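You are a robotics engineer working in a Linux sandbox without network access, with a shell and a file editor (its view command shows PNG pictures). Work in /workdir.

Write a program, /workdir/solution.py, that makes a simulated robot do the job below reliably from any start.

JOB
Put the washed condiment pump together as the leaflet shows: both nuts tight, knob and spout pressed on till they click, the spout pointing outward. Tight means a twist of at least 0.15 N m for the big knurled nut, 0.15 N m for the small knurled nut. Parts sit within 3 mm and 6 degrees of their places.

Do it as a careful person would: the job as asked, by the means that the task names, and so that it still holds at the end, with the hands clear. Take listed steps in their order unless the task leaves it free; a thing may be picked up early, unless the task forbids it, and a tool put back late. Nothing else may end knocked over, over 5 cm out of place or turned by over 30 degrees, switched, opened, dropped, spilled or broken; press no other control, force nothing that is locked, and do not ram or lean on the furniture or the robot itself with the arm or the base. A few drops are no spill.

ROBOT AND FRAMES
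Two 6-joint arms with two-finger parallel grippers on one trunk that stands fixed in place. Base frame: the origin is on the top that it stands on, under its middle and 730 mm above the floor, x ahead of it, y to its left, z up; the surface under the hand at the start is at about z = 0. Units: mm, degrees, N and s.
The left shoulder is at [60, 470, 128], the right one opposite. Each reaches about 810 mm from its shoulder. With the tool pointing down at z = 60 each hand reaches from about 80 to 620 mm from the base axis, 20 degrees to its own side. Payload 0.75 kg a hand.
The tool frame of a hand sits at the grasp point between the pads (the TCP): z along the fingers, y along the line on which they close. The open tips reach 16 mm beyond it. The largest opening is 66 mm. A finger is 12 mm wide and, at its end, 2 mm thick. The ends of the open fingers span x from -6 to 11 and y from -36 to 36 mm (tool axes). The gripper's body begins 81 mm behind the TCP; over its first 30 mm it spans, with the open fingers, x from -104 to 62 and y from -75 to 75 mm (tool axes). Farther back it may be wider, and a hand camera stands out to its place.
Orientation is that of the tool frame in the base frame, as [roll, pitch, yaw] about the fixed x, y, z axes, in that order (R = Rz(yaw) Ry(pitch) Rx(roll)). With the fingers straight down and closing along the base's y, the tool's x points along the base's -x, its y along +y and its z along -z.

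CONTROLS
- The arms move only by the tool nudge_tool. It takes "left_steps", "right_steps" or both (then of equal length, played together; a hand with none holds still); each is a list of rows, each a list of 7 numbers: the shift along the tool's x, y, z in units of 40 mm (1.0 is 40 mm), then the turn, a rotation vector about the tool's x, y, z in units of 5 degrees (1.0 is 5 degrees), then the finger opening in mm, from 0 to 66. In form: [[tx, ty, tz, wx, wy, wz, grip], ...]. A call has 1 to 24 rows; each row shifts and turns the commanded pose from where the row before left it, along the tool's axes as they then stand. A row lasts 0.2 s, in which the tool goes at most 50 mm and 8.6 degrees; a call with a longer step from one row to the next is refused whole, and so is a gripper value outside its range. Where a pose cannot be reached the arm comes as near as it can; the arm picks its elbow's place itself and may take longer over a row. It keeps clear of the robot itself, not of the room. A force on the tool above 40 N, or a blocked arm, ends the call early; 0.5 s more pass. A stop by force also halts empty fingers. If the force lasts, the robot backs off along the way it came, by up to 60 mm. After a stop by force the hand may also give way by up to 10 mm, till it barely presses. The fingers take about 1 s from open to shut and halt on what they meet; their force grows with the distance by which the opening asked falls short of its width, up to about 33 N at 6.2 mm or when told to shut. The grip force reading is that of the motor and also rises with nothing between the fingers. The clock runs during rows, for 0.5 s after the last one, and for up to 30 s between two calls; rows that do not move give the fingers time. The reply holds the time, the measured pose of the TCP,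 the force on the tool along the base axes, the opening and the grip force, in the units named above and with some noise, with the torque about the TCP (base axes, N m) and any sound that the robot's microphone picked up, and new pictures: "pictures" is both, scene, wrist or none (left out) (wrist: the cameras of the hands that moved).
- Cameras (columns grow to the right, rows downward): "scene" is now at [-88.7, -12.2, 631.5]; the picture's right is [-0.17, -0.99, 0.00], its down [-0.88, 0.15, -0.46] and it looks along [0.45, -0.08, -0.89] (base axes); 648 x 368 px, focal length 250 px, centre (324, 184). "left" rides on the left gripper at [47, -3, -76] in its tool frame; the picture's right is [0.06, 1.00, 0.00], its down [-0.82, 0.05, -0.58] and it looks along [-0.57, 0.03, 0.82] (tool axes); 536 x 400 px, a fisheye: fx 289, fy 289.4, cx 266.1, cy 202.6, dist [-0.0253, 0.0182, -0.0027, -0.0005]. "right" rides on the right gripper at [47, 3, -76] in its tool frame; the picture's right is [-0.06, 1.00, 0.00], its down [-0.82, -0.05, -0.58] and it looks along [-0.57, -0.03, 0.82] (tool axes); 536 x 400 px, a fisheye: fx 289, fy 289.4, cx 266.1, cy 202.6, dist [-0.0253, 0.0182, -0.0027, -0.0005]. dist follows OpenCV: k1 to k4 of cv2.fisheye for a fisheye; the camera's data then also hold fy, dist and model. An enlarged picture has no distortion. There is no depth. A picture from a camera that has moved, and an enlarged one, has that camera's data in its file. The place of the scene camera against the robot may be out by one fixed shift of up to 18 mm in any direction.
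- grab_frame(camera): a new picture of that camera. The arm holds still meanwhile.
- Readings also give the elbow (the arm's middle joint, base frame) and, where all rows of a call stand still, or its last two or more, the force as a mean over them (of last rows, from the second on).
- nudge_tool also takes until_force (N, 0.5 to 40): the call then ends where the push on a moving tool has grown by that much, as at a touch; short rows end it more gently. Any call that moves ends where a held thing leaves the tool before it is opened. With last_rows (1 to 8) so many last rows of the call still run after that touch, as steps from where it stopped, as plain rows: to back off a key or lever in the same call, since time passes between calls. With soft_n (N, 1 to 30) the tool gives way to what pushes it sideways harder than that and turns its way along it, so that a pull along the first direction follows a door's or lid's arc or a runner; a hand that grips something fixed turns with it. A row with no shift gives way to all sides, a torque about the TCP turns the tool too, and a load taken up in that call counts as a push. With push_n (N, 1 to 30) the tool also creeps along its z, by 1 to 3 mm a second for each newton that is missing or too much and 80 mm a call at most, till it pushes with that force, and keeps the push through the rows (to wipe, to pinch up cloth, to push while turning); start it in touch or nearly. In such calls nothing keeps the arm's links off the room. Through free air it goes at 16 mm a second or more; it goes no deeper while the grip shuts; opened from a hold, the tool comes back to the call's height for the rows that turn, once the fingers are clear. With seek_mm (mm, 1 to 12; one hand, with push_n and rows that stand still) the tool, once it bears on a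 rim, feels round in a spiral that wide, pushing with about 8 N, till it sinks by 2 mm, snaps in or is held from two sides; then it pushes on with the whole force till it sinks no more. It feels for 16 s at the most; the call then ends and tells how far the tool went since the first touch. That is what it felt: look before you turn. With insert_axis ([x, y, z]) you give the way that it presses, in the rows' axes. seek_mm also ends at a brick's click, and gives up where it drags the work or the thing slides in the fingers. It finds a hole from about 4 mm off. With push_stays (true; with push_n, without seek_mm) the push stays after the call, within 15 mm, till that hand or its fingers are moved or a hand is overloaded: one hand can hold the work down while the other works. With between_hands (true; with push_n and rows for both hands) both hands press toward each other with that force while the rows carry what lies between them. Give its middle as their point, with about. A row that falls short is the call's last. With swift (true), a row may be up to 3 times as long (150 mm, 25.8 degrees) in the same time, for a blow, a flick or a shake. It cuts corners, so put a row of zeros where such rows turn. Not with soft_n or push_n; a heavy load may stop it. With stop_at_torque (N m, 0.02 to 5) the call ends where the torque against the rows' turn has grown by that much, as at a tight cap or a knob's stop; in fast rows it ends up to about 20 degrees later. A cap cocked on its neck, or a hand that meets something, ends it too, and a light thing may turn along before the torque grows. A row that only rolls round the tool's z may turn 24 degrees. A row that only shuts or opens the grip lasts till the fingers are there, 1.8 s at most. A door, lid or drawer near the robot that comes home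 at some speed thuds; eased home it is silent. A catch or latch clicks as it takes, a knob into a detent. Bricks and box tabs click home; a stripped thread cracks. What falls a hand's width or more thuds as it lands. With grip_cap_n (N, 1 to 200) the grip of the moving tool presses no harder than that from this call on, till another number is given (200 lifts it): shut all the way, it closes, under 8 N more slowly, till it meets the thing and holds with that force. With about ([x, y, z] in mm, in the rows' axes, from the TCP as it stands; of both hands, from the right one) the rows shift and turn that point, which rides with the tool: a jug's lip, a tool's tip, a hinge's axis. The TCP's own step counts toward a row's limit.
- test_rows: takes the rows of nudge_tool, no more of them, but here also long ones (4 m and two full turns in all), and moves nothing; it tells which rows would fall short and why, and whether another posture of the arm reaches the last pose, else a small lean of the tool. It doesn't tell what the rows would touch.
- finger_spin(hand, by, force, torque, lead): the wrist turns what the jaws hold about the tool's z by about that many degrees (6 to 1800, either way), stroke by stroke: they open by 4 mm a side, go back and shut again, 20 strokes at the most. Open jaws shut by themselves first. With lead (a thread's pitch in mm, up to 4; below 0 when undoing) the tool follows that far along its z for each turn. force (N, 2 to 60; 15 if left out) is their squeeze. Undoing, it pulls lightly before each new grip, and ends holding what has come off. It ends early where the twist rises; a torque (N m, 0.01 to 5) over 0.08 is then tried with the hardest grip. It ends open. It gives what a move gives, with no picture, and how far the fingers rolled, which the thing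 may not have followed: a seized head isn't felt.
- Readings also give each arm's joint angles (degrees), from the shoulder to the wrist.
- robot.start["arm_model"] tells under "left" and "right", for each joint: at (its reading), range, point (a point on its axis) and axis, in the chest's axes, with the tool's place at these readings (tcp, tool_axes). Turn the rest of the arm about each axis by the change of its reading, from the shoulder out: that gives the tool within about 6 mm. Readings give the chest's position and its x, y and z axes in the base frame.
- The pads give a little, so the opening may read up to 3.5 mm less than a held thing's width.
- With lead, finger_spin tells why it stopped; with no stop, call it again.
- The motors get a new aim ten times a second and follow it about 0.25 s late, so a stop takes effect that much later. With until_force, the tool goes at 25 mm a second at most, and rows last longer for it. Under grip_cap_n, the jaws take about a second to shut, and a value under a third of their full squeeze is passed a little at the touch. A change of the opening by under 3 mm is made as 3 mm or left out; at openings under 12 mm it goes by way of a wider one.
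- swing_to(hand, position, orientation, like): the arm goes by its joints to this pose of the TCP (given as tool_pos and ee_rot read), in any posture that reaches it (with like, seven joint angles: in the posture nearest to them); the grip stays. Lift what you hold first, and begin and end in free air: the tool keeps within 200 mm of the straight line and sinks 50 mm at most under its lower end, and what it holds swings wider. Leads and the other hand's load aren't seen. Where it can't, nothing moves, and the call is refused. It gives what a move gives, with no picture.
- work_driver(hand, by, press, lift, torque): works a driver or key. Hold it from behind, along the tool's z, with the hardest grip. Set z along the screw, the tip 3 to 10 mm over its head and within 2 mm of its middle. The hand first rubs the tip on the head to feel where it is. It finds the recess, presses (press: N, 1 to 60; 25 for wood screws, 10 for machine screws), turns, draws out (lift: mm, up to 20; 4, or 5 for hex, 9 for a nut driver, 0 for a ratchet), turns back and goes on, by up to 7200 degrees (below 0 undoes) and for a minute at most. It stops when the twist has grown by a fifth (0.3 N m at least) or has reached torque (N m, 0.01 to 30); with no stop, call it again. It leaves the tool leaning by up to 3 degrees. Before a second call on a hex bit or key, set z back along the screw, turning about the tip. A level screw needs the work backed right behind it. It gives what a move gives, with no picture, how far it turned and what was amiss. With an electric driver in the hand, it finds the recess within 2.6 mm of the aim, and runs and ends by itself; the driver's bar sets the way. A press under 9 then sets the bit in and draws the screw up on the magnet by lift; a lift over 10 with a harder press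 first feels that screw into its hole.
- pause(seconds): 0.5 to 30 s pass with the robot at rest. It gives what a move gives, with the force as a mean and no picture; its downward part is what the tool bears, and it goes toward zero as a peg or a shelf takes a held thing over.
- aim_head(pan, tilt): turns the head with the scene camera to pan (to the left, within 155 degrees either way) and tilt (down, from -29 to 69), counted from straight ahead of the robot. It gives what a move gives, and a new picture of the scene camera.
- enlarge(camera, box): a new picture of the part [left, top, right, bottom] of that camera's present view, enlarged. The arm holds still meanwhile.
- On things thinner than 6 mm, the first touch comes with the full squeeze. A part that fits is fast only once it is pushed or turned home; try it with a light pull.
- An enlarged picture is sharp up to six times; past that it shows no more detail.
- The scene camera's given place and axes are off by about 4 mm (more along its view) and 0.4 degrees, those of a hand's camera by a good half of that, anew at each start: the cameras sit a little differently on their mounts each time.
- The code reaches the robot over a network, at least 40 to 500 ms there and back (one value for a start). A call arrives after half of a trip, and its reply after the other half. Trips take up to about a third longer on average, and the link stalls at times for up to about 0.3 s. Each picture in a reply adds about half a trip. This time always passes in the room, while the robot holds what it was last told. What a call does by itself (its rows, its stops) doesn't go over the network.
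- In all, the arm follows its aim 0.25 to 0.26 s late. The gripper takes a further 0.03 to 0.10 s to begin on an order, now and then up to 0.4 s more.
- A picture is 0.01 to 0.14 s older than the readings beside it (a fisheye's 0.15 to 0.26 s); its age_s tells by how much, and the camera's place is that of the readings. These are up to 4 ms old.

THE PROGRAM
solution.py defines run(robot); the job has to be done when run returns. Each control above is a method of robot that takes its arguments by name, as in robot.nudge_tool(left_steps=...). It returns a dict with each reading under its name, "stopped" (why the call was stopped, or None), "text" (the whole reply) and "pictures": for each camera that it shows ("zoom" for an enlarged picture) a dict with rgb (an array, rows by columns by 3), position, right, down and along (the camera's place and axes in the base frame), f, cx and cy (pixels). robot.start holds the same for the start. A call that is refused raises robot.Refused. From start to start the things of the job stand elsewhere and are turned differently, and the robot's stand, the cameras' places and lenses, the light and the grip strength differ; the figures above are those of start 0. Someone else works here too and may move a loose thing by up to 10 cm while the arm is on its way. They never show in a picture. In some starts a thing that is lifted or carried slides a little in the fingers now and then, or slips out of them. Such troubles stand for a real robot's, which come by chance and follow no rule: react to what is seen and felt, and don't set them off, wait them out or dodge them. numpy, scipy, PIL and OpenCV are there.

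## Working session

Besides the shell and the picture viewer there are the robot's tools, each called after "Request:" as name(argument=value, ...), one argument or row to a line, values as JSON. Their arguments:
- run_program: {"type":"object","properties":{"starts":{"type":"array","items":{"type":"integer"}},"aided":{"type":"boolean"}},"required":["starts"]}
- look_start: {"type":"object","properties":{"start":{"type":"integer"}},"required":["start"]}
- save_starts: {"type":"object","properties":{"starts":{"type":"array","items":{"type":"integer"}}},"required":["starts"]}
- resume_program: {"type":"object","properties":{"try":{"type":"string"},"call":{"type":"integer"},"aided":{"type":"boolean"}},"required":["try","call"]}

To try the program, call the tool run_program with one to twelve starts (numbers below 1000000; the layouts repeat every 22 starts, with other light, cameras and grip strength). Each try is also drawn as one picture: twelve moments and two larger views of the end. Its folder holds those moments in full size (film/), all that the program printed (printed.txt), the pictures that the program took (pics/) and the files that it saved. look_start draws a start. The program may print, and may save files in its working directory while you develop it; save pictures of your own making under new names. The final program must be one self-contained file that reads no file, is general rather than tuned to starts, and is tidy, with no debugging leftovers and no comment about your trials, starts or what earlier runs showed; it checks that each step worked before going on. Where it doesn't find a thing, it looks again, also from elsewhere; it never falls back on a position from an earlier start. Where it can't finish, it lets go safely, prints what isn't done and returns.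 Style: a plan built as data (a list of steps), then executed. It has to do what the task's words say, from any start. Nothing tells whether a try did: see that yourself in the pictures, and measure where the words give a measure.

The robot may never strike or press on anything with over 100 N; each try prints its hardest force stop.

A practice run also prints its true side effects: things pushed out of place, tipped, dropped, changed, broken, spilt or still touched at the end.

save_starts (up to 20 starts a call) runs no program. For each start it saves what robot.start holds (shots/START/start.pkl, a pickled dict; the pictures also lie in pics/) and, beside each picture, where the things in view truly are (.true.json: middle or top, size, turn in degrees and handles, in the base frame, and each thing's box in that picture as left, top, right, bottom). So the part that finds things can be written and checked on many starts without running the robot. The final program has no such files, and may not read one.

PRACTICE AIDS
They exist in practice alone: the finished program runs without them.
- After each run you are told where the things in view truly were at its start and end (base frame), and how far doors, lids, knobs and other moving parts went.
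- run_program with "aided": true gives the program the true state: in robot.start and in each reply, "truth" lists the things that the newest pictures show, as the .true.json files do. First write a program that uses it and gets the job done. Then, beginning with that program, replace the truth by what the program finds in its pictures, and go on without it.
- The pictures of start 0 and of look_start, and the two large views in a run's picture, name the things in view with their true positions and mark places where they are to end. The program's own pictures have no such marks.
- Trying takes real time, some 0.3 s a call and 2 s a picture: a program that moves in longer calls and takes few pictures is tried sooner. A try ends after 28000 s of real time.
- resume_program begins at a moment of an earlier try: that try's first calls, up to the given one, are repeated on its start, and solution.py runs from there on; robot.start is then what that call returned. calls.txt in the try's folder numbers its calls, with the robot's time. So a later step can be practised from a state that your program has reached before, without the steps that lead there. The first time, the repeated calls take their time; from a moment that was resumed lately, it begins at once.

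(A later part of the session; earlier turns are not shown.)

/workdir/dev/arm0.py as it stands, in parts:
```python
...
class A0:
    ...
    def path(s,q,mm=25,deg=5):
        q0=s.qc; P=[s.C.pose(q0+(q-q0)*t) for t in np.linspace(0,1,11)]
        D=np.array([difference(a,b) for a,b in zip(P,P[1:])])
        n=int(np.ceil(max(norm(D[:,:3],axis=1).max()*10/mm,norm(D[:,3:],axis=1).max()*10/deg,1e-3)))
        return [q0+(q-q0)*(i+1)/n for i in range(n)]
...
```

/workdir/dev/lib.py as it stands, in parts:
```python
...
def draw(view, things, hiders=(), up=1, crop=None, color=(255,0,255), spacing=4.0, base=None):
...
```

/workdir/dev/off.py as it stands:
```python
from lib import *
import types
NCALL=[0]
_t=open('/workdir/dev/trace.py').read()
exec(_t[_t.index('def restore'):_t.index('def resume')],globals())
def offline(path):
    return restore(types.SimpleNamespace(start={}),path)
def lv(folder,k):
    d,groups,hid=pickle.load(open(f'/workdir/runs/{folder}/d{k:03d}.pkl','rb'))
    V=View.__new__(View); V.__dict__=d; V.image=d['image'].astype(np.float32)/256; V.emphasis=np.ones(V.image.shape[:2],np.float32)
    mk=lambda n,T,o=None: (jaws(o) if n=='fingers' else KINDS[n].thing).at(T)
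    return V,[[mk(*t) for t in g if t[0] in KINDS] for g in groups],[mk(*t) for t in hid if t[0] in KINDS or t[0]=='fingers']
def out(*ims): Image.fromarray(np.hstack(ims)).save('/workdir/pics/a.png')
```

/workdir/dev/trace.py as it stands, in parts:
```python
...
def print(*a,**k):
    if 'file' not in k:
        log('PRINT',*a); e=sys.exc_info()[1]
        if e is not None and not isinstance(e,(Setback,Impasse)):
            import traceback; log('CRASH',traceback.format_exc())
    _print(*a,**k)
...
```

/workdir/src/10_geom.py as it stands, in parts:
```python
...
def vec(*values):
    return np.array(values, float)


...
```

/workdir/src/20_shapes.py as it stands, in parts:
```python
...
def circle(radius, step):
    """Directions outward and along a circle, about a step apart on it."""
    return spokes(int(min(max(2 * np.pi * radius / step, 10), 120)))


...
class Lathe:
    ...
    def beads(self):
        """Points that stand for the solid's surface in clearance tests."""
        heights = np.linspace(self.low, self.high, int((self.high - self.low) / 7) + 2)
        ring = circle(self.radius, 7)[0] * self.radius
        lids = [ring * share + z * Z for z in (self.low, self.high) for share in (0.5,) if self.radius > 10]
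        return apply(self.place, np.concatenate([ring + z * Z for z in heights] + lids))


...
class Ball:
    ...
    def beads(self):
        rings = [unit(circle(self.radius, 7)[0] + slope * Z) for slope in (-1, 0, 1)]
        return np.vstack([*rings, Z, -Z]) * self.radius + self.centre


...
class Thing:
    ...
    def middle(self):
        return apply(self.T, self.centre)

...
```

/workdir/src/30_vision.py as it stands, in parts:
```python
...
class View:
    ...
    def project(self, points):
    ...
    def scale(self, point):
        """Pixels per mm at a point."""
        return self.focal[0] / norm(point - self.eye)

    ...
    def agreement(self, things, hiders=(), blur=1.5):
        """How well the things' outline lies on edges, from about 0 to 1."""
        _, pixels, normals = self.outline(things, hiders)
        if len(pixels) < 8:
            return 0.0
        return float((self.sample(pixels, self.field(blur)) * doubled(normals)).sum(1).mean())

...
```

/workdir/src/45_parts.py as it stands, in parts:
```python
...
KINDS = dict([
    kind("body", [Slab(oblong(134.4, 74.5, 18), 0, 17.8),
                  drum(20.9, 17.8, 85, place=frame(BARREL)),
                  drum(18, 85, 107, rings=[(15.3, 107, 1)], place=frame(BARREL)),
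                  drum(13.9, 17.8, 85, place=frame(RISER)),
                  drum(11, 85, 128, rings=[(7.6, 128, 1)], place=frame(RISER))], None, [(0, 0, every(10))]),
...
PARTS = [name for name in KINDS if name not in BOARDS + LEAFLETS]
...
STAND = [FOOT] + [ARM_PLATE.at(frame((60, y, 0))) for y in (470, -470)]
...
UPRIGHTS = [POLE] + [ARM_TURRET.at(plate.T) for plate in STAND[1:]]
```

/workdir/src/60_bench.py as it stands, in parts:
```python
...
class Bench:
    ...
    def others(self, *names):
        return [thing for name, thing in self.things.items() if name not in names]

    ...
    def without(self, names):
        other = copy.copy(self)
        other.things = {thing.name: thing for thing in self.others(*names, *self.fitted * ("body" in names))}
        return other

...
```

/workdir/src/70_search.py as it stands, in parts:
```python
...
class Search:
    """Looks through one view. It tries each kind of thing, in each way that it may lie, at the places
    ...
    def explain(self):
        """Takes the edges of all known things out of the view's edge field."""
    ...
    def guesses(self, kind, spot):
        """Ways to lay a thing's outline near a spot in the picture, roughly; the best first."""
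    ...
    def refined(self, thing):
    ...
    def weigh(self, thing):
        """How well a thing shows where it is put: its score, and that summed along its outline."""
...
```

View /workdir/pics/a.png

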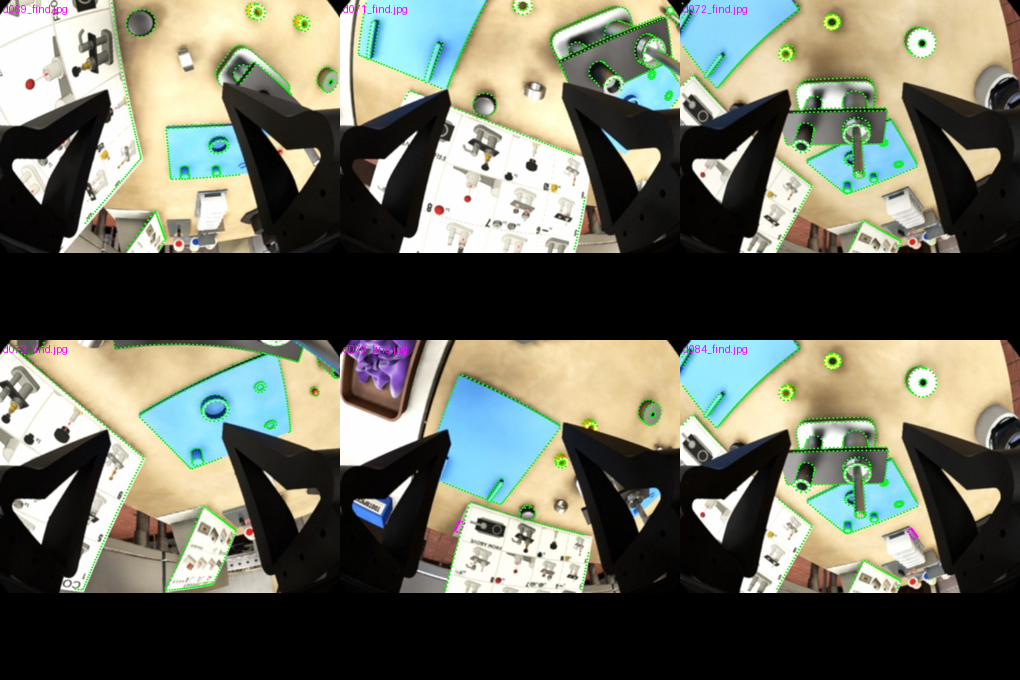

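```bash
cd /workdir/dev; export OMP_NUM_THREADS=1 OPENBLAS_NUM_THREADS=1; ls ../runs/076_start3306/state*; cat > t85.py <<'E'
from off import *
J=offline('076_start3306/state_r209.pkl'); ims=[]
for k in (69,70,71):
    V,g,hid=lv('076_start3306',k)
    S=Search(V,J.bench.without(['small nut']),hid+UPRIGHTS+STAND); S.explain(); kind=KINDS['small nut']
    spots=S.spots(kind); true=V.project(vec(415,-184,16.5))[0]; print(k,'scale %.2f'%S.scale,V.scale(vec(415,-184,16)),'true',true,'spots',[s.tolist() for s in spots])
    im=np.clip(V.image,0,255).astype(np.uint8)
    a=im.copy(); a[S.odd]=(255,0,255); a[S.enclosed]=(0,0,255)
    gs=S.guesses(kind,true.round().astype(int))
    best=None
    for sc,th in gs[:4]:
        r=S.refined(th); c=S.weigh(r); print('   guess %.2f'%sc,th.middle.round(),th.axis,'->',r.middle.round(),r.axis,'%.2f ev %.0f agree %.2f'%(c.score,c.evidence,V.agreement([r],hid)))
        if best is None or c.score>best.score: best=c
    r=int(45*V.scale(best.thing.middle)); u,v=true.astype(int); box=np.s_[max(v-r,0):v+r,max(u-r,0):u+r]
    ims.append(np.vstack([cv2.resize(x[box],(330,330),interpolation=cv2.INTER_CUBIC) for x in (im,draw(V,[best.thing],hid,spacing=4*V.scale(best.thing.middle)),a)]))
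out(*ims)
E
python t85.py
```

```text
../runs/076_start3306/state_0.pkl
../runs/076_start3306/state_1.pkl
../runs/076_start3306/state_2.pkl
../runs/076_start3306/state_3.pkl
../runs/076_start3306/state_4.pkl
../runs/076_start3306/state_5.pkl
../runs/076_start3306/state_r209.pkl
../runs/076_start3306/state_r241.pkl
../runs/076_start3306/state_r286.pkl
../runs/076_start3306/state_r298.pkl
../runs/076_start3306/state_r309.pkl
../runs/076_start3306/state_r315.pkl
../runs/076_start3306/state_r321.pkl
../runs/076_start3306/state_r338.pkl
../runs/076_start3306/state_r372.pkl
../runs/076_start3306/state_r409.pkl
../runs/076_start3306/state_r411.pkl
69 scale 0.95 1.0793914023675006 true [292.69  94.24] spots [[322, 314], [343, 312], [348, 37], [293, 96], [265, 145], [281, 173], [529, 6], [272, 199], [296, 198], [305, 176], [320, 197], [264, 238], [262, 217], [267, 268], [270, 282], [341, 196], [304, 282], [318, 281], [266, 258], [340, 279], [362, 277], [286, 283], [368, 17]]
   guess 0.21 [ 412. -183.    7.] [0. 0. 1.] -> [ 412. -182.    7.] [ 0. -0.  1.] 0.18 ev 2 agree 0.18
   guess 0.11 [ 411. -176.   16.] [0.87 0.5  0.  ] -> [ 414. -181.   17.] [ 0.96  0.28 -0.01] 0.44 ev 13 agree 0.44
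   guess 0.09 [ 415. -172.   16.] [1. 0. 0.] -> [ 413. -176.   17.] [0.95 0.31 0.07] 0.37 ev 6 agree 0.37
   guess -0.01 [ 411. -194.   17.] [0. 1. 0.] -> [ 410. -195.   17.] [ 0.03  0.99 -0.11] 0.12 ev -17 agree 0.12
70 scale 1.36 1.2068427084989526 true [972.89 343.58] spots [[463, 509], [461, 525], [367, 526], [446, 526], [361, 479], [465, 476], [358, 534], [374, 536], [466, 464], [1472, 388], [1485, 409], [1521, 474], [1531, 492], [1542, 512], [1550, 526], [1507, 447], [1525, 401], [1607, 571], [1500, 351], [1398, 359], [1279, 122], [1291, 145], [1297, 158], [1312, 188], [1319, 202], [1377, 318], [1486, 538], [1331, 227], [1497, 559], [1338, 122], [1342, 248], [1468, 504], [1455, 477], [1447, 461], [1439, 444], [1596, 543], [1361, 283], [1386, 138], [1657, 610], [594, 467], [1708, 703], [1363, 352], [1321, 262], [1352, 327], [834, 566], [750, 580], [1337, 293], [1417, 481], [597, 590], [593, 362], [1305, 260], [593, 388], [596, 546], [594, 426], [593, 402], [779, 577], [1284, 260], [1143, 415], [1376, 110], [1228, 504], [820, 453], [811, 391], [678, 589], [595, 507], [694, 587], [1175, 507], [822, 469], [1164, 486], [817, 435], [808, 373], [1405, 448], [1137, 395], [825, 490], [1393, 421], [1154, 452], [1122, 344], [644, 593], [1144, 271], [662, 591], [830, 525], [815, 421], [828, 510], [1383, 398], [803, 340], [1293, 498], [618, 596], [1256, 502], [1369, 491], [1184, 269], [1109, 300], [1106, 280], [1333, 494]]
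   guess 0.03 [ 408. -199.    7.] [0. 0. 1.] -> [ 408. -199.    7.] [0. 0. 1.] 0.00 ev 0 agree 0.02
   guess -0.10 [ 415. -201.   16.] [0.87 0.5  0.  ] -> [ 423. -203.   17.] [0.87 0.49 0.  ] 0.00 ev 0 agree 0.00
   guess -0.10 [ 396. -163.   16.] [0. 1. 0.] -> [ 394. -165.   16.] [0. 1. 0.] 0.00 ev 0 agree 0.05
   guess -0.10 [ 413. -198.   16.] [-0.87  0.5   0.  ] -> [ 414. -200.   17.] [-0.87  0.49  0.01] 0.00 ev 0 agree 0.02
71 scale 0.96 1.011925516793466 true [306.58 142.92] spots [[332, 182], [305, 149], [10, 170], [8, 132], [529, 6], [316, 162], [38, 2], [29, 80], [30, 68], [73, 104], [93, 112], [176, 120], [125, 125], [172, 130], [35, 33], [528, 162], [212, 39], [223, 17], [188, 91], [152, 136], [200, 64], [531, 125], [196, 73]]
   guess 0.23 [ 417. -181.    7.] [0. 0. 1.] -> [ 420. -181.    7.] [-0. -0.  1.] 0.19 ev 3 agree 0.19
   guess 0.19 [ 415. -184.   17.] [0.87 0.5  0.  ] -> [ 414. -184.   17.] [0.95 0.31 0.01] 0.38 ev 7 agree 0.38
   guess 0.05 [ 417. -182.   16.] [0.5  0.87 0.  ] -> [ 417. -181.   17.] [ 0.52  0.86 -0.01] 0.16 ev -12 agree 0.17
   guess 0.04 [ 415. -184.   17.] [1. 0. 0.] -> [ 415. -184.   17.] [0.95 0.3  0.01] 0.38 ev 7 agree 0.38
```

View /workdir/pics/a.png

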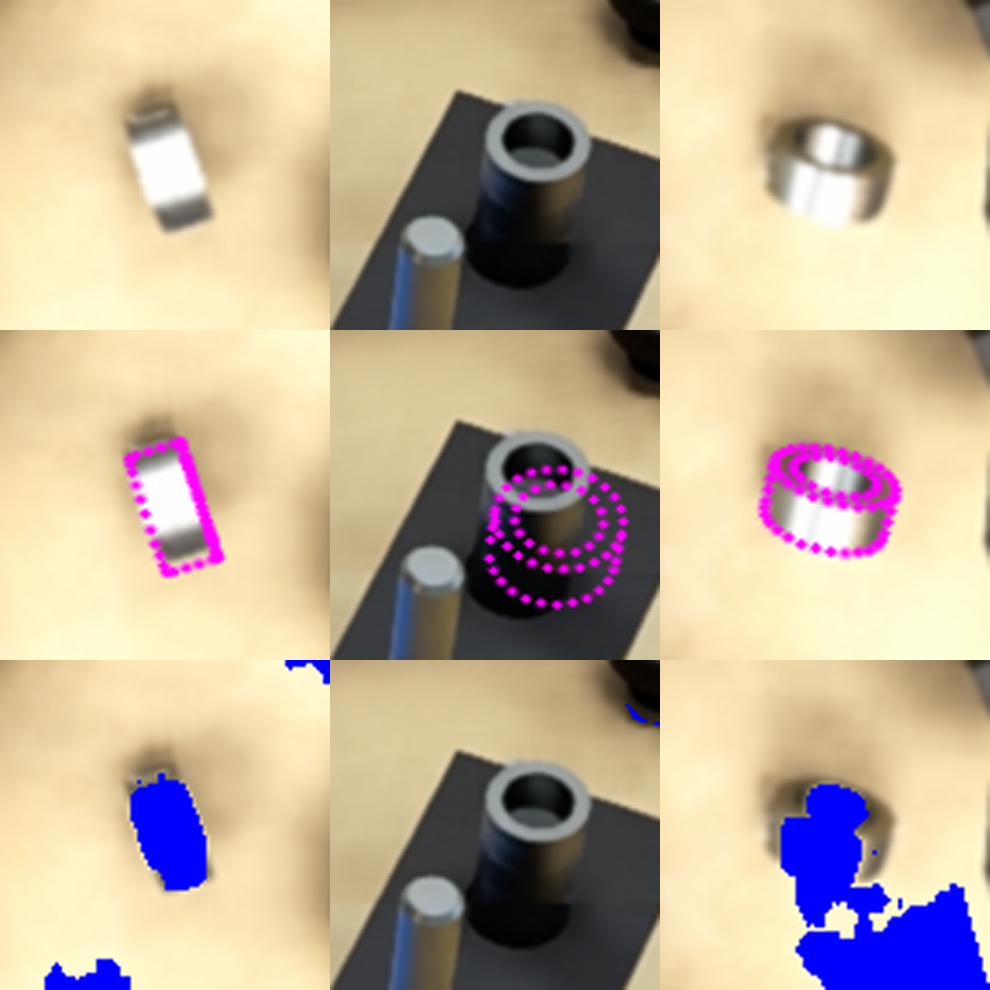

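```bash
cd /workdir/dev; export OMP_NUM_THREADS=1 OPENBLAS_NUM_THREADS=1; cat > t86.py <<'E'
from off import *
rows=[]
for d in sorted(glob.glob('/workdir/runs/07[2346]_start*')):
    if not os.path.exists(d+'/state_1.pkl'): continue
    J=offline(os.path.basename(d)+'/state_1.pkl'); C=J.bench.clutter; T=cKDTree(C)
    ds=sorted((T.query(J.bench.things[n].middle)[0],n) for n in PARTS if n in J.bench.things)
    rows.append((ds[0],os.path.basename(d),len(C)))
for r in sorted(rows)[:8]: print(r)
J=offline('076_start3306/state_5.pkl'); C=J.bench.clutter; T=cKDTree(C)
for p in [(289,228,18),(438,201,19),(373,216,16),(295,214,17),(325,224,17),(615,-376,18)]: print(p,T.query(p)[0])
im=np.full((1100,800,3),255,np.uint8)
f=lambda p:(int(p[0]+50),int(400-p[1]))
for p in C: cv2.circle(im,f(p),3,(255-int(p[2]*3),0,int(p[2]*3)),-1)
for t in J.bench.others():
    for p in t.beads(): cv2.circle(im,f(p),1,(0,150,0),-1)
for p in [(289,228,18),(438,201,19),(373,216,16),(295,214,17),(325,224,17),(615,-376,18)]: cv2.circle(im,f(p),16,(255,0,255),2)
out(im)
E
python t86.py; grep -E "FIND|close_look|PLAN|PRINT" ../runs/076_start3306/log.txt | awk -F'[][ ]' '$2>303' | cut -c1-150 | head -60
```

```text
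((23.20364140251018, 'outlet ball'), '073_start2212', 1268)
((34.52680556585967, 'spring'), '076_start3306', 1265)
((35.413440477456874, 'spring'), '073_start2228', 1194)
((35.68315366453051, 'inlet ball'), '074_start2225', 1820)
((35.796894380695335, 'inlet ball'), '076_start3303', 1974)
((35.864976507008684, 'inlet ball'), '072_start2203', 1763)
((45.05785073473002, 'spring'), '076_start3318', 1186)
((45.41161091510309, 'plunger'), '074_start2226', 1291)
(289, 228, 18) 7.54983443527075
(438, 201, 19) 45.93473631142341
(373, 216, 16) 3.605551275463989
(295, 214, 17) 4.242640687119285
(325, 224, 17) 3.7416573867739413
(615, -376, 18) 334.2229794613171
[306 950s]   close_look small nut 0.70 [ 5.72 -1.68 -1.13 11.79  0.97 -0.61] d110_close_look_small_nut.jpg
[306 954s] FIND ['small nut'] 0.3 1s -> small nut [287. 296.  18.] tilt 79 a0.60 d111_find.jpg
[307 957s]   close_look small nut 0.49 [-1.48  2.46  4.51 -0.06 -2.    0.55] d112_close_look_small_nut.jpg
[307 957s] PRINT put the small nut on the riser: there is little room to take hold of the small nut
[309 983s] NO PLAN small nut 2.0
[312 991s]   close_look small nut 0.76 [-6.03 -2.83 10.79  1.69  0.09  0.02] d113_close_look_small_nut.jpg
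[312 995s] FIND ['small nut'] 0.3 1s -> small nut [295. 307.  17.] tilt 90 a0.67 d114_find.jpg
[313 997s]   close_look small nut 0.38 [ 0.37  1.55 -2.21 -0.2  -0.44  1.68] d115_close_look_small_nut.jpg
[313 997s] PRINT put the small nut on the riser: there is little room to take hold of the small nut
[315 1034s] NO PLAN small nut 3.0
[318 1042s]   close_look small nut 0.62 [ 6.15  0.55 -0.67 -0.43 -0.03  0.01] d116_close_look_small_nut.jpg
[318 1047s] FIND ['small nut'] 0.3 1s -> small nut [303. 207.  17.] tilt 81 a0.66 d117_find.jpg
[319 1049s]   close_look small nut 0.64 [-0.21  0.36  0.24  0.31 -1.49  3.09] d118_close_look_small_nut.jpg
[319 1049s] PRINT put the small nut on the riser: there is little room to take hold of the small nut
[321 1112s] PLAN small nut relay left cost 22.2 open 49 tilt -120.0 [-57.  33.  91.  16.  90.  23.] [-92.   8. 129.  44.  30.  94.] [303. 207.  18.] [
[325 1127s]   close_look small nut 0.71 [ 4.09 -2.11 -2.07  6.44  0.37 -0.04] d120_close_look_small_nut.jpg
[325 1132s] FIND ['small nut'] 0.3 1s -> small nut [382. 233.  17.] tilt 90 a0.55 d121_find.jpg
[326 1135s]   close_look small nut 0.37 [-1.19 -0.88 -2.31  0.17  0.14  0.07] d122_close_look_small_nut.jpg
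[329 1140s]   close_look small nut 0.61 [ 0.09 -0.03 -0.11 -0.13 -0.11  0.12] d123_close_look_small_nut.jpg
[335 1148s] PRINT put the small nut on the riser: the fingers did not close on the small nut
[342 1166s] FIND ['small nut'] 0.5 1s ->  d124_find.jpg
[354 1197s] FIND ['small nut'] 0.5 3s ->  d125_find.jpg
[356 1208s] FIND ['small nut'] 0.5 1s ->  d126_find.jpg
[358 1219s] FIND ['small nut'] 0.5 1s ->  d127_find.jpg
[360 1230s] FIND ['small nut'] 0.5 1s ->  d128_find.jpg
[362 1241s] FIND ['small nut'] 0.5 1s ->  d129_find.jpg
[364 1262s] FIND ['small nut'] 0.5 1s -> small nut [ 656. -376.   18.] tilt 77 a0.64 d130_find.jpg
[364 1298s] PLAN small nut relay right cost 20.8 open 49 tilt -110.0 [-1. 47. 63. 36. 59. 73.] [ 95. -11. 149. -31.  46. -64.] [ 656. -376.   18.] [ 1
[368 1343s]   close_look small nut 0.33 [ 2.04  0.1  -0.32 -0.67 -0.35  0.41] d131_close_look_small_nut.jpg
[368 1346s] FIND ['small nut'] 0.3 1s -> small nut [ 632. -435.   17.] tilt 89 a0.44 d132_find.jpg
[369 1348s]   close_look small nut 0.15 [-0.4   2.7  -0.18  0.19  2.1  -2.24] d133_close_look_small_nut.jpg
[369 1348s] PRINT put the small nut on the riser: the small nut is not where it was
[375 1362s] FIND ['small nut'] 0.5 1s ->  d134_find.jpg
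[386 1382s] FIND ['small nut'] 0.5 3s ->  d135_find.jpg
[388 1391s] FIND ['small nut'] 0.5 1s ->  d136_find.jpg
[390 1396s] FIND ['small nut'] 0.5 1s ->  d137_find.jpg
[392 1401s] FIND ['small nut'] 0.5 0s ->  d138_find.jpg
[394 1407s] FIND ['small nut'] 0.5 1s ->  d139_find.jpg
[396 1416s] FIND ['small nut'] 0.5 1s -> small nut [ 663. -376.   18.] tilt 78 a0.64 d140_find.jpg
[396 1444s] PLAN small nut relay right cost 24.7 open 49 tilt -110.0 [-1. 48. 60. 35. 60. 74.] [ 95. -11. 149. -30.  46. -64.] [ 663. -376.   18.] [ 1
[400 1470s]   close_look small nut 0.66 [ 7.39  0.46 -0.84 -0.1  -0.25  0.51] d141_close_look_small_nut.jpg
[400 1471s] FIND ['small nut'] 0.3 1s -> small nut [ 680. -375.   17.] tilt 85 a0.32 d142_find.jpg
[401 1473s]   close_look small nut 0.40 [-0.99 -1.15 -0.56  6.94 -0.59  0.67] d143_close_look_small_nut.jpg
[401 1489s] PLAN small nut relay right cost 23.9 open 49 tilt -110.0 [-0. 50. 57. 34. 61. 75.] [ 95. -11. 149. -30.  46. -64.] [ 671. -376.   17.] [ 1
[404 1497s]   close_look small nut 0.65 [ 5.22 -0.24 -0.07 -0.1   0.04 -0.09] d145_close_look_small_nut.jpg
[404 1499s] FIND ['small nut'] 0.3 1s -> small nut [ 609. -376.   18.] tilt 78 a0.61 d146_find.jpg
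[405 1501s]   close_look small nut 0.34 [-1.53  0.26 -0.32  0.14  0.44 -0.51] d147_close_look_small_nut.jpg
[406 1502s] PRINT put the small nut on the riser: the right arm was stopped in row 7 (right hand): the force on the tool passed its limit at 47 N (the
[414 1515s] PRINT Gave up: 10 tries have failed. Not done: put the small nut on the riser; tighten the small nut; put the big nut on the barrel; tight
```

View /workdir/pics/a.png

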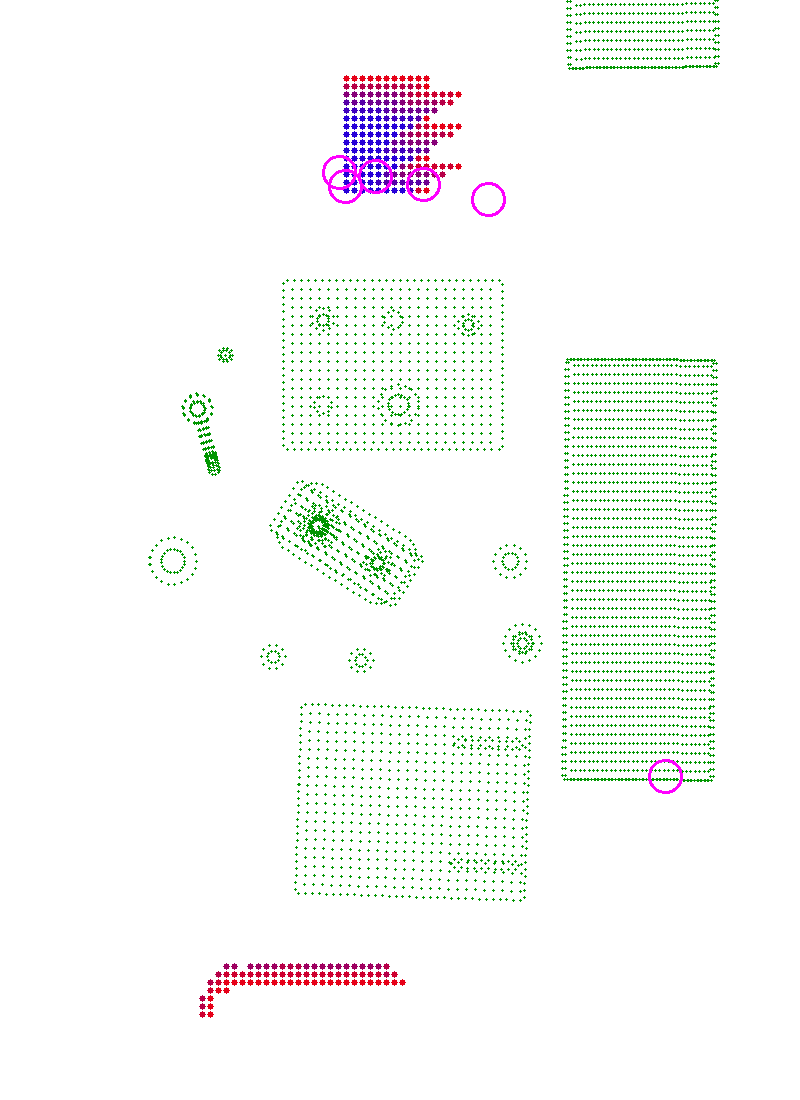

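```bash
cd /workdir; wc -l src/*; cat src/70_search*
```

```text
   120 src/10_geom.py
   296 src/20_shapes.py
   222 src/30_vision.py
    71 src/40_chain.py
    91 src/45_parts.py
   299 src/50_arm.py
   112 src/60_bench.py
   310 src/65_grasps.py
   253 src/70_search.py
   220 src/75_eyes.py
   255 src/80_hands.py
   339 src/90_job.py
  2588 total


# ---------------------------------------------------------------------------
# Finding things whose places are not known.
# ---------------------------------------------------------------------------

WORK_AREA = Slab(np.array(oblong(700, 960)) + (350, -150), -1, 0)
SQUAT = ("knob", "big nut", "small nut", "first collar", "second collar")
Candidate = namedtuple("Candidate", "evidence score thing")


def oddity(thing):
    """What is held against a squat part that does not stand on its foot."""
    return min(angle_between(thing.axis, Z) / 300, 0.15) * (thing.name in SQUAT)


def widened(mask, pixels):
    return cv2.distanceTransform((~mask).astype(np.uint8), cv2.DIST_L2, 5) <= pixels


def opened(mask, pixels):
    """What is left of a mask where discs of this radius fit into it."""
    return widened(~widened(~mask, pixels), pixels)


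def expanses(mask, pixels):
    """The pieces of a mask that are larger than a square of this side."""
    labels = ndimage.label(mask)[0]
    return mask & (np.bincount(labels.ravel()) > pixels ** 2)[labels]


def borders(masks):
    """Where, within two pixels, one of the masks gives way to another."""
    kinds = np.argmax(masks, axis=0).astype(np.uint8)
    return cv2.morphologyEx(kinds, cv2.MORPH_GRADIENT, np.ones((5, 5), np.uint8)) > 0


def paint(view, things, grow=0):
    """The mask of the things in a view."""
    mask = np.zeros(view.image.shape[:2], np.uint8)
    for thing in things:
        for shape in thing.shapes:
            points = apply(thing.T, shape.beads())
            pixels = view.project(points[(points - view.eye) @ view.T[:3, 2] > 5])
            if len(pixels) > 2:
                cv2.fillConvexPoly(mask, cv2.convexHull(np.round(pixels).astype(np.int32)), 1)
    return widened(mask > 0, grow) if grow else mask > 0


def tones(view, table):
    """Masks of the colours, which are judged against that of the table."""
    logs = np.log(np.maximum(view.image, 0) + 6)
    red, green, blue = np.moveaxis(logs - np.median(logs[table], axis=0), 2, 0)
    warm, cool, light = red - green, blue - green, (red + green + blue) / 3
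    glaring = (light > -0.05) & (warm < -0.2) & (cool - warm > 0.56)
    return {"red": (warm > 0.4) & (light > -1.1),
            "yellow": (cool < -0.35) & (warm < 0.15) & (light > -0.9),
            "blue": ((warm < -0.38) & (cool > 0.25)) | glaring,
            "white": (cool > 0.1) & (warm > -0.33) & (light > -0.05) & ~glaring,
            "black": (light < -0.5) & (cool > 0.03) & (warm > -0.4),
            "table": (warm > -0.08) & (warm < 0.3) & (cool < 0.1) & (cool > -0.45) & (light > -1.3) & (light < 0.3)}


class Search:
    """Looks through one view. It tries each kind of thing, in each way that it may lie, at the places
    where the view shows its colour, or edges that nothing known accounts for."""

    def __init__(self, view, bench, hiders):
        self.view, self.bench, self.hiders = view, bench, list(hiders)
        width, height = view.size.astype(int)
        pixels = np.dstack(np.meshgrid(np.arange(0, width, 4), np.arange(0, height, 4)))
        ground = view.on_level(pixels.reshape(-1, 2), 0).reshape(*pixels.shape[:2], 3)
        area = WORK_AREA.covers(ground)
        self.area = cv2.resize(area.astype(np.uint8), (width, height)) > 0
        self.scale = view.scale(np.median(ground[area], axis=0))
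        self.area &= ~paint(view, hiders, self.px(4))
        bare = self.area & ~paint(view, bench.others())
        self.tones = tones(view, bare if bare.any() else self.area)
        self.plain = self.tones["table"] | self.tones["blue"] | expanses(self.tones["white"], self.px(80))
        kinds = [self.tones[tone] for tone in ("table", "blue", "red", "yellow")] + [~self.plain]
        view.emphasis, view.fields = np.where(borders(kinds), 1, 0.5).astype(np.float32), {}
        view.field(1.5)
        self.edges = view.fields[0]

    def px(self, mm):
        return max(1, round(mm * self.scale))

    def heed_table(self):
        """Lets those edges count most that border on the table, and so are not printed ones."""
        table = widened(expanses(opened(self.tones["table"], 2), self.px(40)), 4)
        self.edges = self.edges * np.where(table, 1, 0.3).astype(np.float32)[..., None]

    def explain(self):
        """Takes the edges of all known things out of the view's edge field."""
        known = self.bench.others()
        taken = np.zeros(self.area.shape, np.uint8)
        for pixel in np.round(self.view.outline(known, self.hiders, 2.0)[1]).astype(int):
            cv2.circle(taken, pixel.tolist(), self.px(1.6), 1, -1)
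        self.view.fields = {0: self.edges * (1 - taken[..., None])}
        plain = self.plain | paint(self.view, self.bench.others(*BOARDS), self.px(2))
        self.odd = self.area & ~plain
        self.enclosed = self.odd & ~opened(~(plain & self.area), self.px(60))

    def share(self, mask, pixels):
        """Which of the places in the picture lie on a mask."""
        return self.view.sample(pixels, mask.view(np.uint8)) > 0

    def peaks(self, image, mm, least):
        """Where a picture, blurred by so much, is highest all round."""
        shrink = max(1, self.px(mm) // 3)
        image = cv2.resize(image.astype(np.float32), None, None, 1 / shrink, 1 / shrink, cv2.INTER_AREA)
        image = cv2.GaussianBlur(image, (0, 0), self.px(mm) / shrink, borderType=cv2.BORDER_CONSTANT)
        rows, columns = np.nonzero((image > least) & (image == ndimage.maximum_filter(image, 7)))
        spots = []
        for spot in np.c_[columns, rows][np.argsort(-image[rows, columns])] * shrink + shrink // 2:
            if all(norm(spot - other) > self.px(2.5 * mm) for other in spots):
                spots.append(spot)
        return spots

    def spots(self, kind):
        radius, tone = kind.thing.radius, kind.tone
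        if kind.thing.name not in PARTS:
            return self.peaks(self.tones[tone], 0.25 * radius, 0.5)
        odd = self.enclosed
        spots = self.peaks(odd & self.tones[tone] if tone else odd, max(3, radius / 5), 0.3 if radius > 70 else 0.12)
        ring = circle(1, 0.2)[0][:, :2] * self.px(radius + 15)
        return [spot for spot in spots if self.share(odd, spot + ring).mean() < 0.6]

    def grounded(self, thing):
        """The thing moved along its line of sight till it rests on the table, a board or a rail."""
        ray = unit(thing.middle - self.view.eye)
        for height in (0, BOARD_TOP, RAIL_TOP):
            thing = thing.at(shifted(thing.T, ray * (height - thing.beads()[:, 2].min()) / ray[2]))
            beads = thing.beads()
            if (beads[:, 2] > self.bench.floor(beads, -1.5, rails=True) - 3.5).all():
                break
        return thing

    def slid(self, thing, shift):
        """The thing moved on its level, so that it shifts by so much in the picture."""
        goal = self.view.on_level(self.view.project(thing.middle) + shift, thing.middle[2])[0]
        return thing.at(shifted(thing.T, goal - thing.middle))

    def guesses(self, kind, spot):
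        """Ways to lay a thing's outline near a spot in the picture, roughly; the best first."""
        view, guesses = self.view, []
        for R in kind.rests + kind.leaning * self.bench.uneven(view.on_level(spot, 10)[0], kind.thing.radius + 8):
            thing = resting(kind.thing, R, 0 * Z)
            thing = thing.at(shifted(thing.T, view.on_level(spot, thing.middle[2])[0] * (1, 1, 0)))
            scale = view.scale(thing.middle)
            _, pixels, normals = view.outline([thing], (), np.clip(thing.radius / 10, 3, 12) * scale)
            if len(pixels) >= 8:
                reach = 6 + thing.radius * (0.9 if thing.name == "plunger" else 0.5)
                scores, shifts = view.slide(pixels, normals, reach * scale, max(1.5, round(2 * self.scale)))
                best = np.unravel_index(np.argmax(scores), scores.shape)
                guesses.append((scores[best] - oddity(thing), self.slid(thing, shifts[best])))
        return sorted(guesses, key=lambda guess: -guess[0])

    def refined(self, thing):
        hiders = self.hiders + self.bench.others(*BOARDS)
        tilt = 0.05 if thing.name not in PARTS[2:] or abs(thing.axis[2]) > 0.9999 else 5
        for reaches in ((4, 3, 2), (2, 1.5)):
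            thing = self.grounded(thing) if thing.name in PARTS else thing
            thing = self.slid(thing, self.view.best_shift([thing], self.px(2), hiders)[0])
            doubt = spread(3, 3, 0.05, tilt, tilt, 5)
            thing = thing.moved(fit([thing], self.view, thing.middle, doubt, None, hiders, reaches).move)
        if thing.name in PARTS:
            thing = self.grounded(thing)
            depth = np.r_[unit(thing.middle - self.view.eye), 0 * Z] * self.bench.uneven(thing.middle, thing.radius + 8)
            thing.doubt = spread(1, 1, 2 * (tilt > 1), 1.5 * tilt, 1.5 * tilt, 3) + 25 * np.outer(depth, depth)
        return thing

    def weigh(self, thing):
        """How well a thing shows where it is put: its score, and that summed along its outline."""
        view, tone = self.view, KINDS[thing.name].tone
        hiders = self.hiders + self.bench.others(*BOARDS)
        _, pixels, normals = view.outline([thing], hiders, 3.0)
        if thing.name in BOARDS and len(pixels):
            bare = np.any([self.share(self.plain, pixels + side * normals) for side in (-3, 3)], axis=0)
            pixels, normals = pixels[bare], normals[bare]
        in_area = WORK_AREA.covers(thing.T[:3, 3], 300 * (thing.name in LEAFLETS))
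        whole = len(thing.edges(view.eye, 3.0 / view.scale(thing.T[:3, 3]))[0]) * (thing.name in PARTS)
        if len(pixels) < max(10, 0.5 * whole) or not in_area or self.bench.collides(thing):
            return Candidate(0, 0, thing)
        score = (view.sample(pixels, view.field(1.5)) * doubled(normals)).sum(1).mean()
        middle = pixels.mean(0)
        if tone:
            inside = paint(view, [thing]) & ~paint(view, hiders)
            score *= min(1, 0.3 + 1.5 * self.tones[tone][inside].sum() / max(inside.sum(), 1))
        if thing.name in PARTS:
            rim = pixels[ConvexHull(pixels, qhull_options="QJ").vertices]
            score *= min(1, 1.2 - 0.7 * self.share(self.odd, rim + self.px(3) * unit(rim - middle)).mean())
        return Candidate((score - oddity(thing) - 0.15) * len(pixels), score, thing)

    def find(self, kinds, sure):
        """Puts those things of these kinds that show on the bench, the plainest first, and returns them."""
        self.explain()
        trials, drawn, found = [], {}, []
        for kind in kinds:
            name, shapes = kind.thing.name, id(kind.thing.shapes)
            if shapes not in drawn:
                spots = self.spots(kind)
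                guesses = [guess for spot in spots for guess in self.guesses(kind, spot)[:max(3, 15 // len(spots))]]
                guesses.sort(key=lambda guess: -guess[0])
                drawn[shapes] = [self.refined(thing) for score, thing in guesses[:15] if score > 0.15]
                if name in BOARDS:
                    drawn[shapes] += [thing.at(thing.T @ frame(R=turn(180 * Z))) for thing in drawn[shapes]]
            trials += [thing.named(name) for thing in drawn[shapes]]
        while candidates := [candidate for candidate in map(self.weigh, trials) if candidate.score > sure]:
            best = max(candidates, key=lambda candidate: candidate.evidence).thing
            found.append(best)
            self.bench.things[best.name] = best
            self.explain()
            trials = [candidate.thing for candidate in candidates if candidate.thing.name != best.name]
        self.view.fields = {0: self.edges}
        return found

    def clutter(self):
        """Points that fill the space where large unknown things may stand."""
        solid = ~opened(~expanses(opened(self.odd, self.px(5)), self.px(60)), self.px(6))
        corners = WORK_AREA.corners
        ground = np.array(list(itertools.product(*map(np.arange, corners.min(0)[:2], corners.max(0)[:2], (8, 8)), [0])))
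        points = []
        for height in range(0, 80, 8):
            ground = ground[self.share(solid, self.view.project(ground + height * Z))] if len(ground) else ground
            points.append(ground + height * Z)
        return np.concatenate(points[1:])


def mosaic(link, scene):
    """The middle of the scene camera's picture, put together from nine enlarged ones."""
    width, height, rows, tiles = 162, 92, [], []
    for top in 40 + height * np.arange(3):
        rows.append([])
        for left in 110 + width * np.arange(3):
            box = [int(edge) for edge in (left, top, left + width, top + height)]
            tiles.append(link("enlarge", camera="scene", box=box)["pictures"]["zoom"])
            whole = scene["rgb"][top:top + height, left:left + width].astype(float)
            small = cv2.resize(tiles[-1]["rgb"], (width, height), interpolation=cv2.INTER_AREA)
            fair = (whole.max(2) < 240) & (whole.min(2) > 30)
            gain = np.median(whole[fair] / np.maximum(small[fair], 1), axis=0) if fair.any() else 1
            rows[-1].append(np.clip(tiles[-1]["rgb"] * gain, 0, 255).astype(np.float32))
    return {**tiles[0], "rgb": np.vstack([np.hstack(row) for row in rows])}


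def locate_camera(view):
    """Sets the scene camera's pose right by the robot's own stand."""
    trials = []
    for rise in (-12, -4, 4, 12):
        view.T = shifted(view.told, rise * Z)
        view.T = inverse(sight(STAND, view, view.eye, spread(10, 10, 6, 0.3, 0.3, 0.3), UPRIGHTS).move) @ view.T
        trials.append((view.agreement(STAND, UPRIGHTS), view.T))
    view.T = max(trials, key=lambda trial: trial[0])[1]
```

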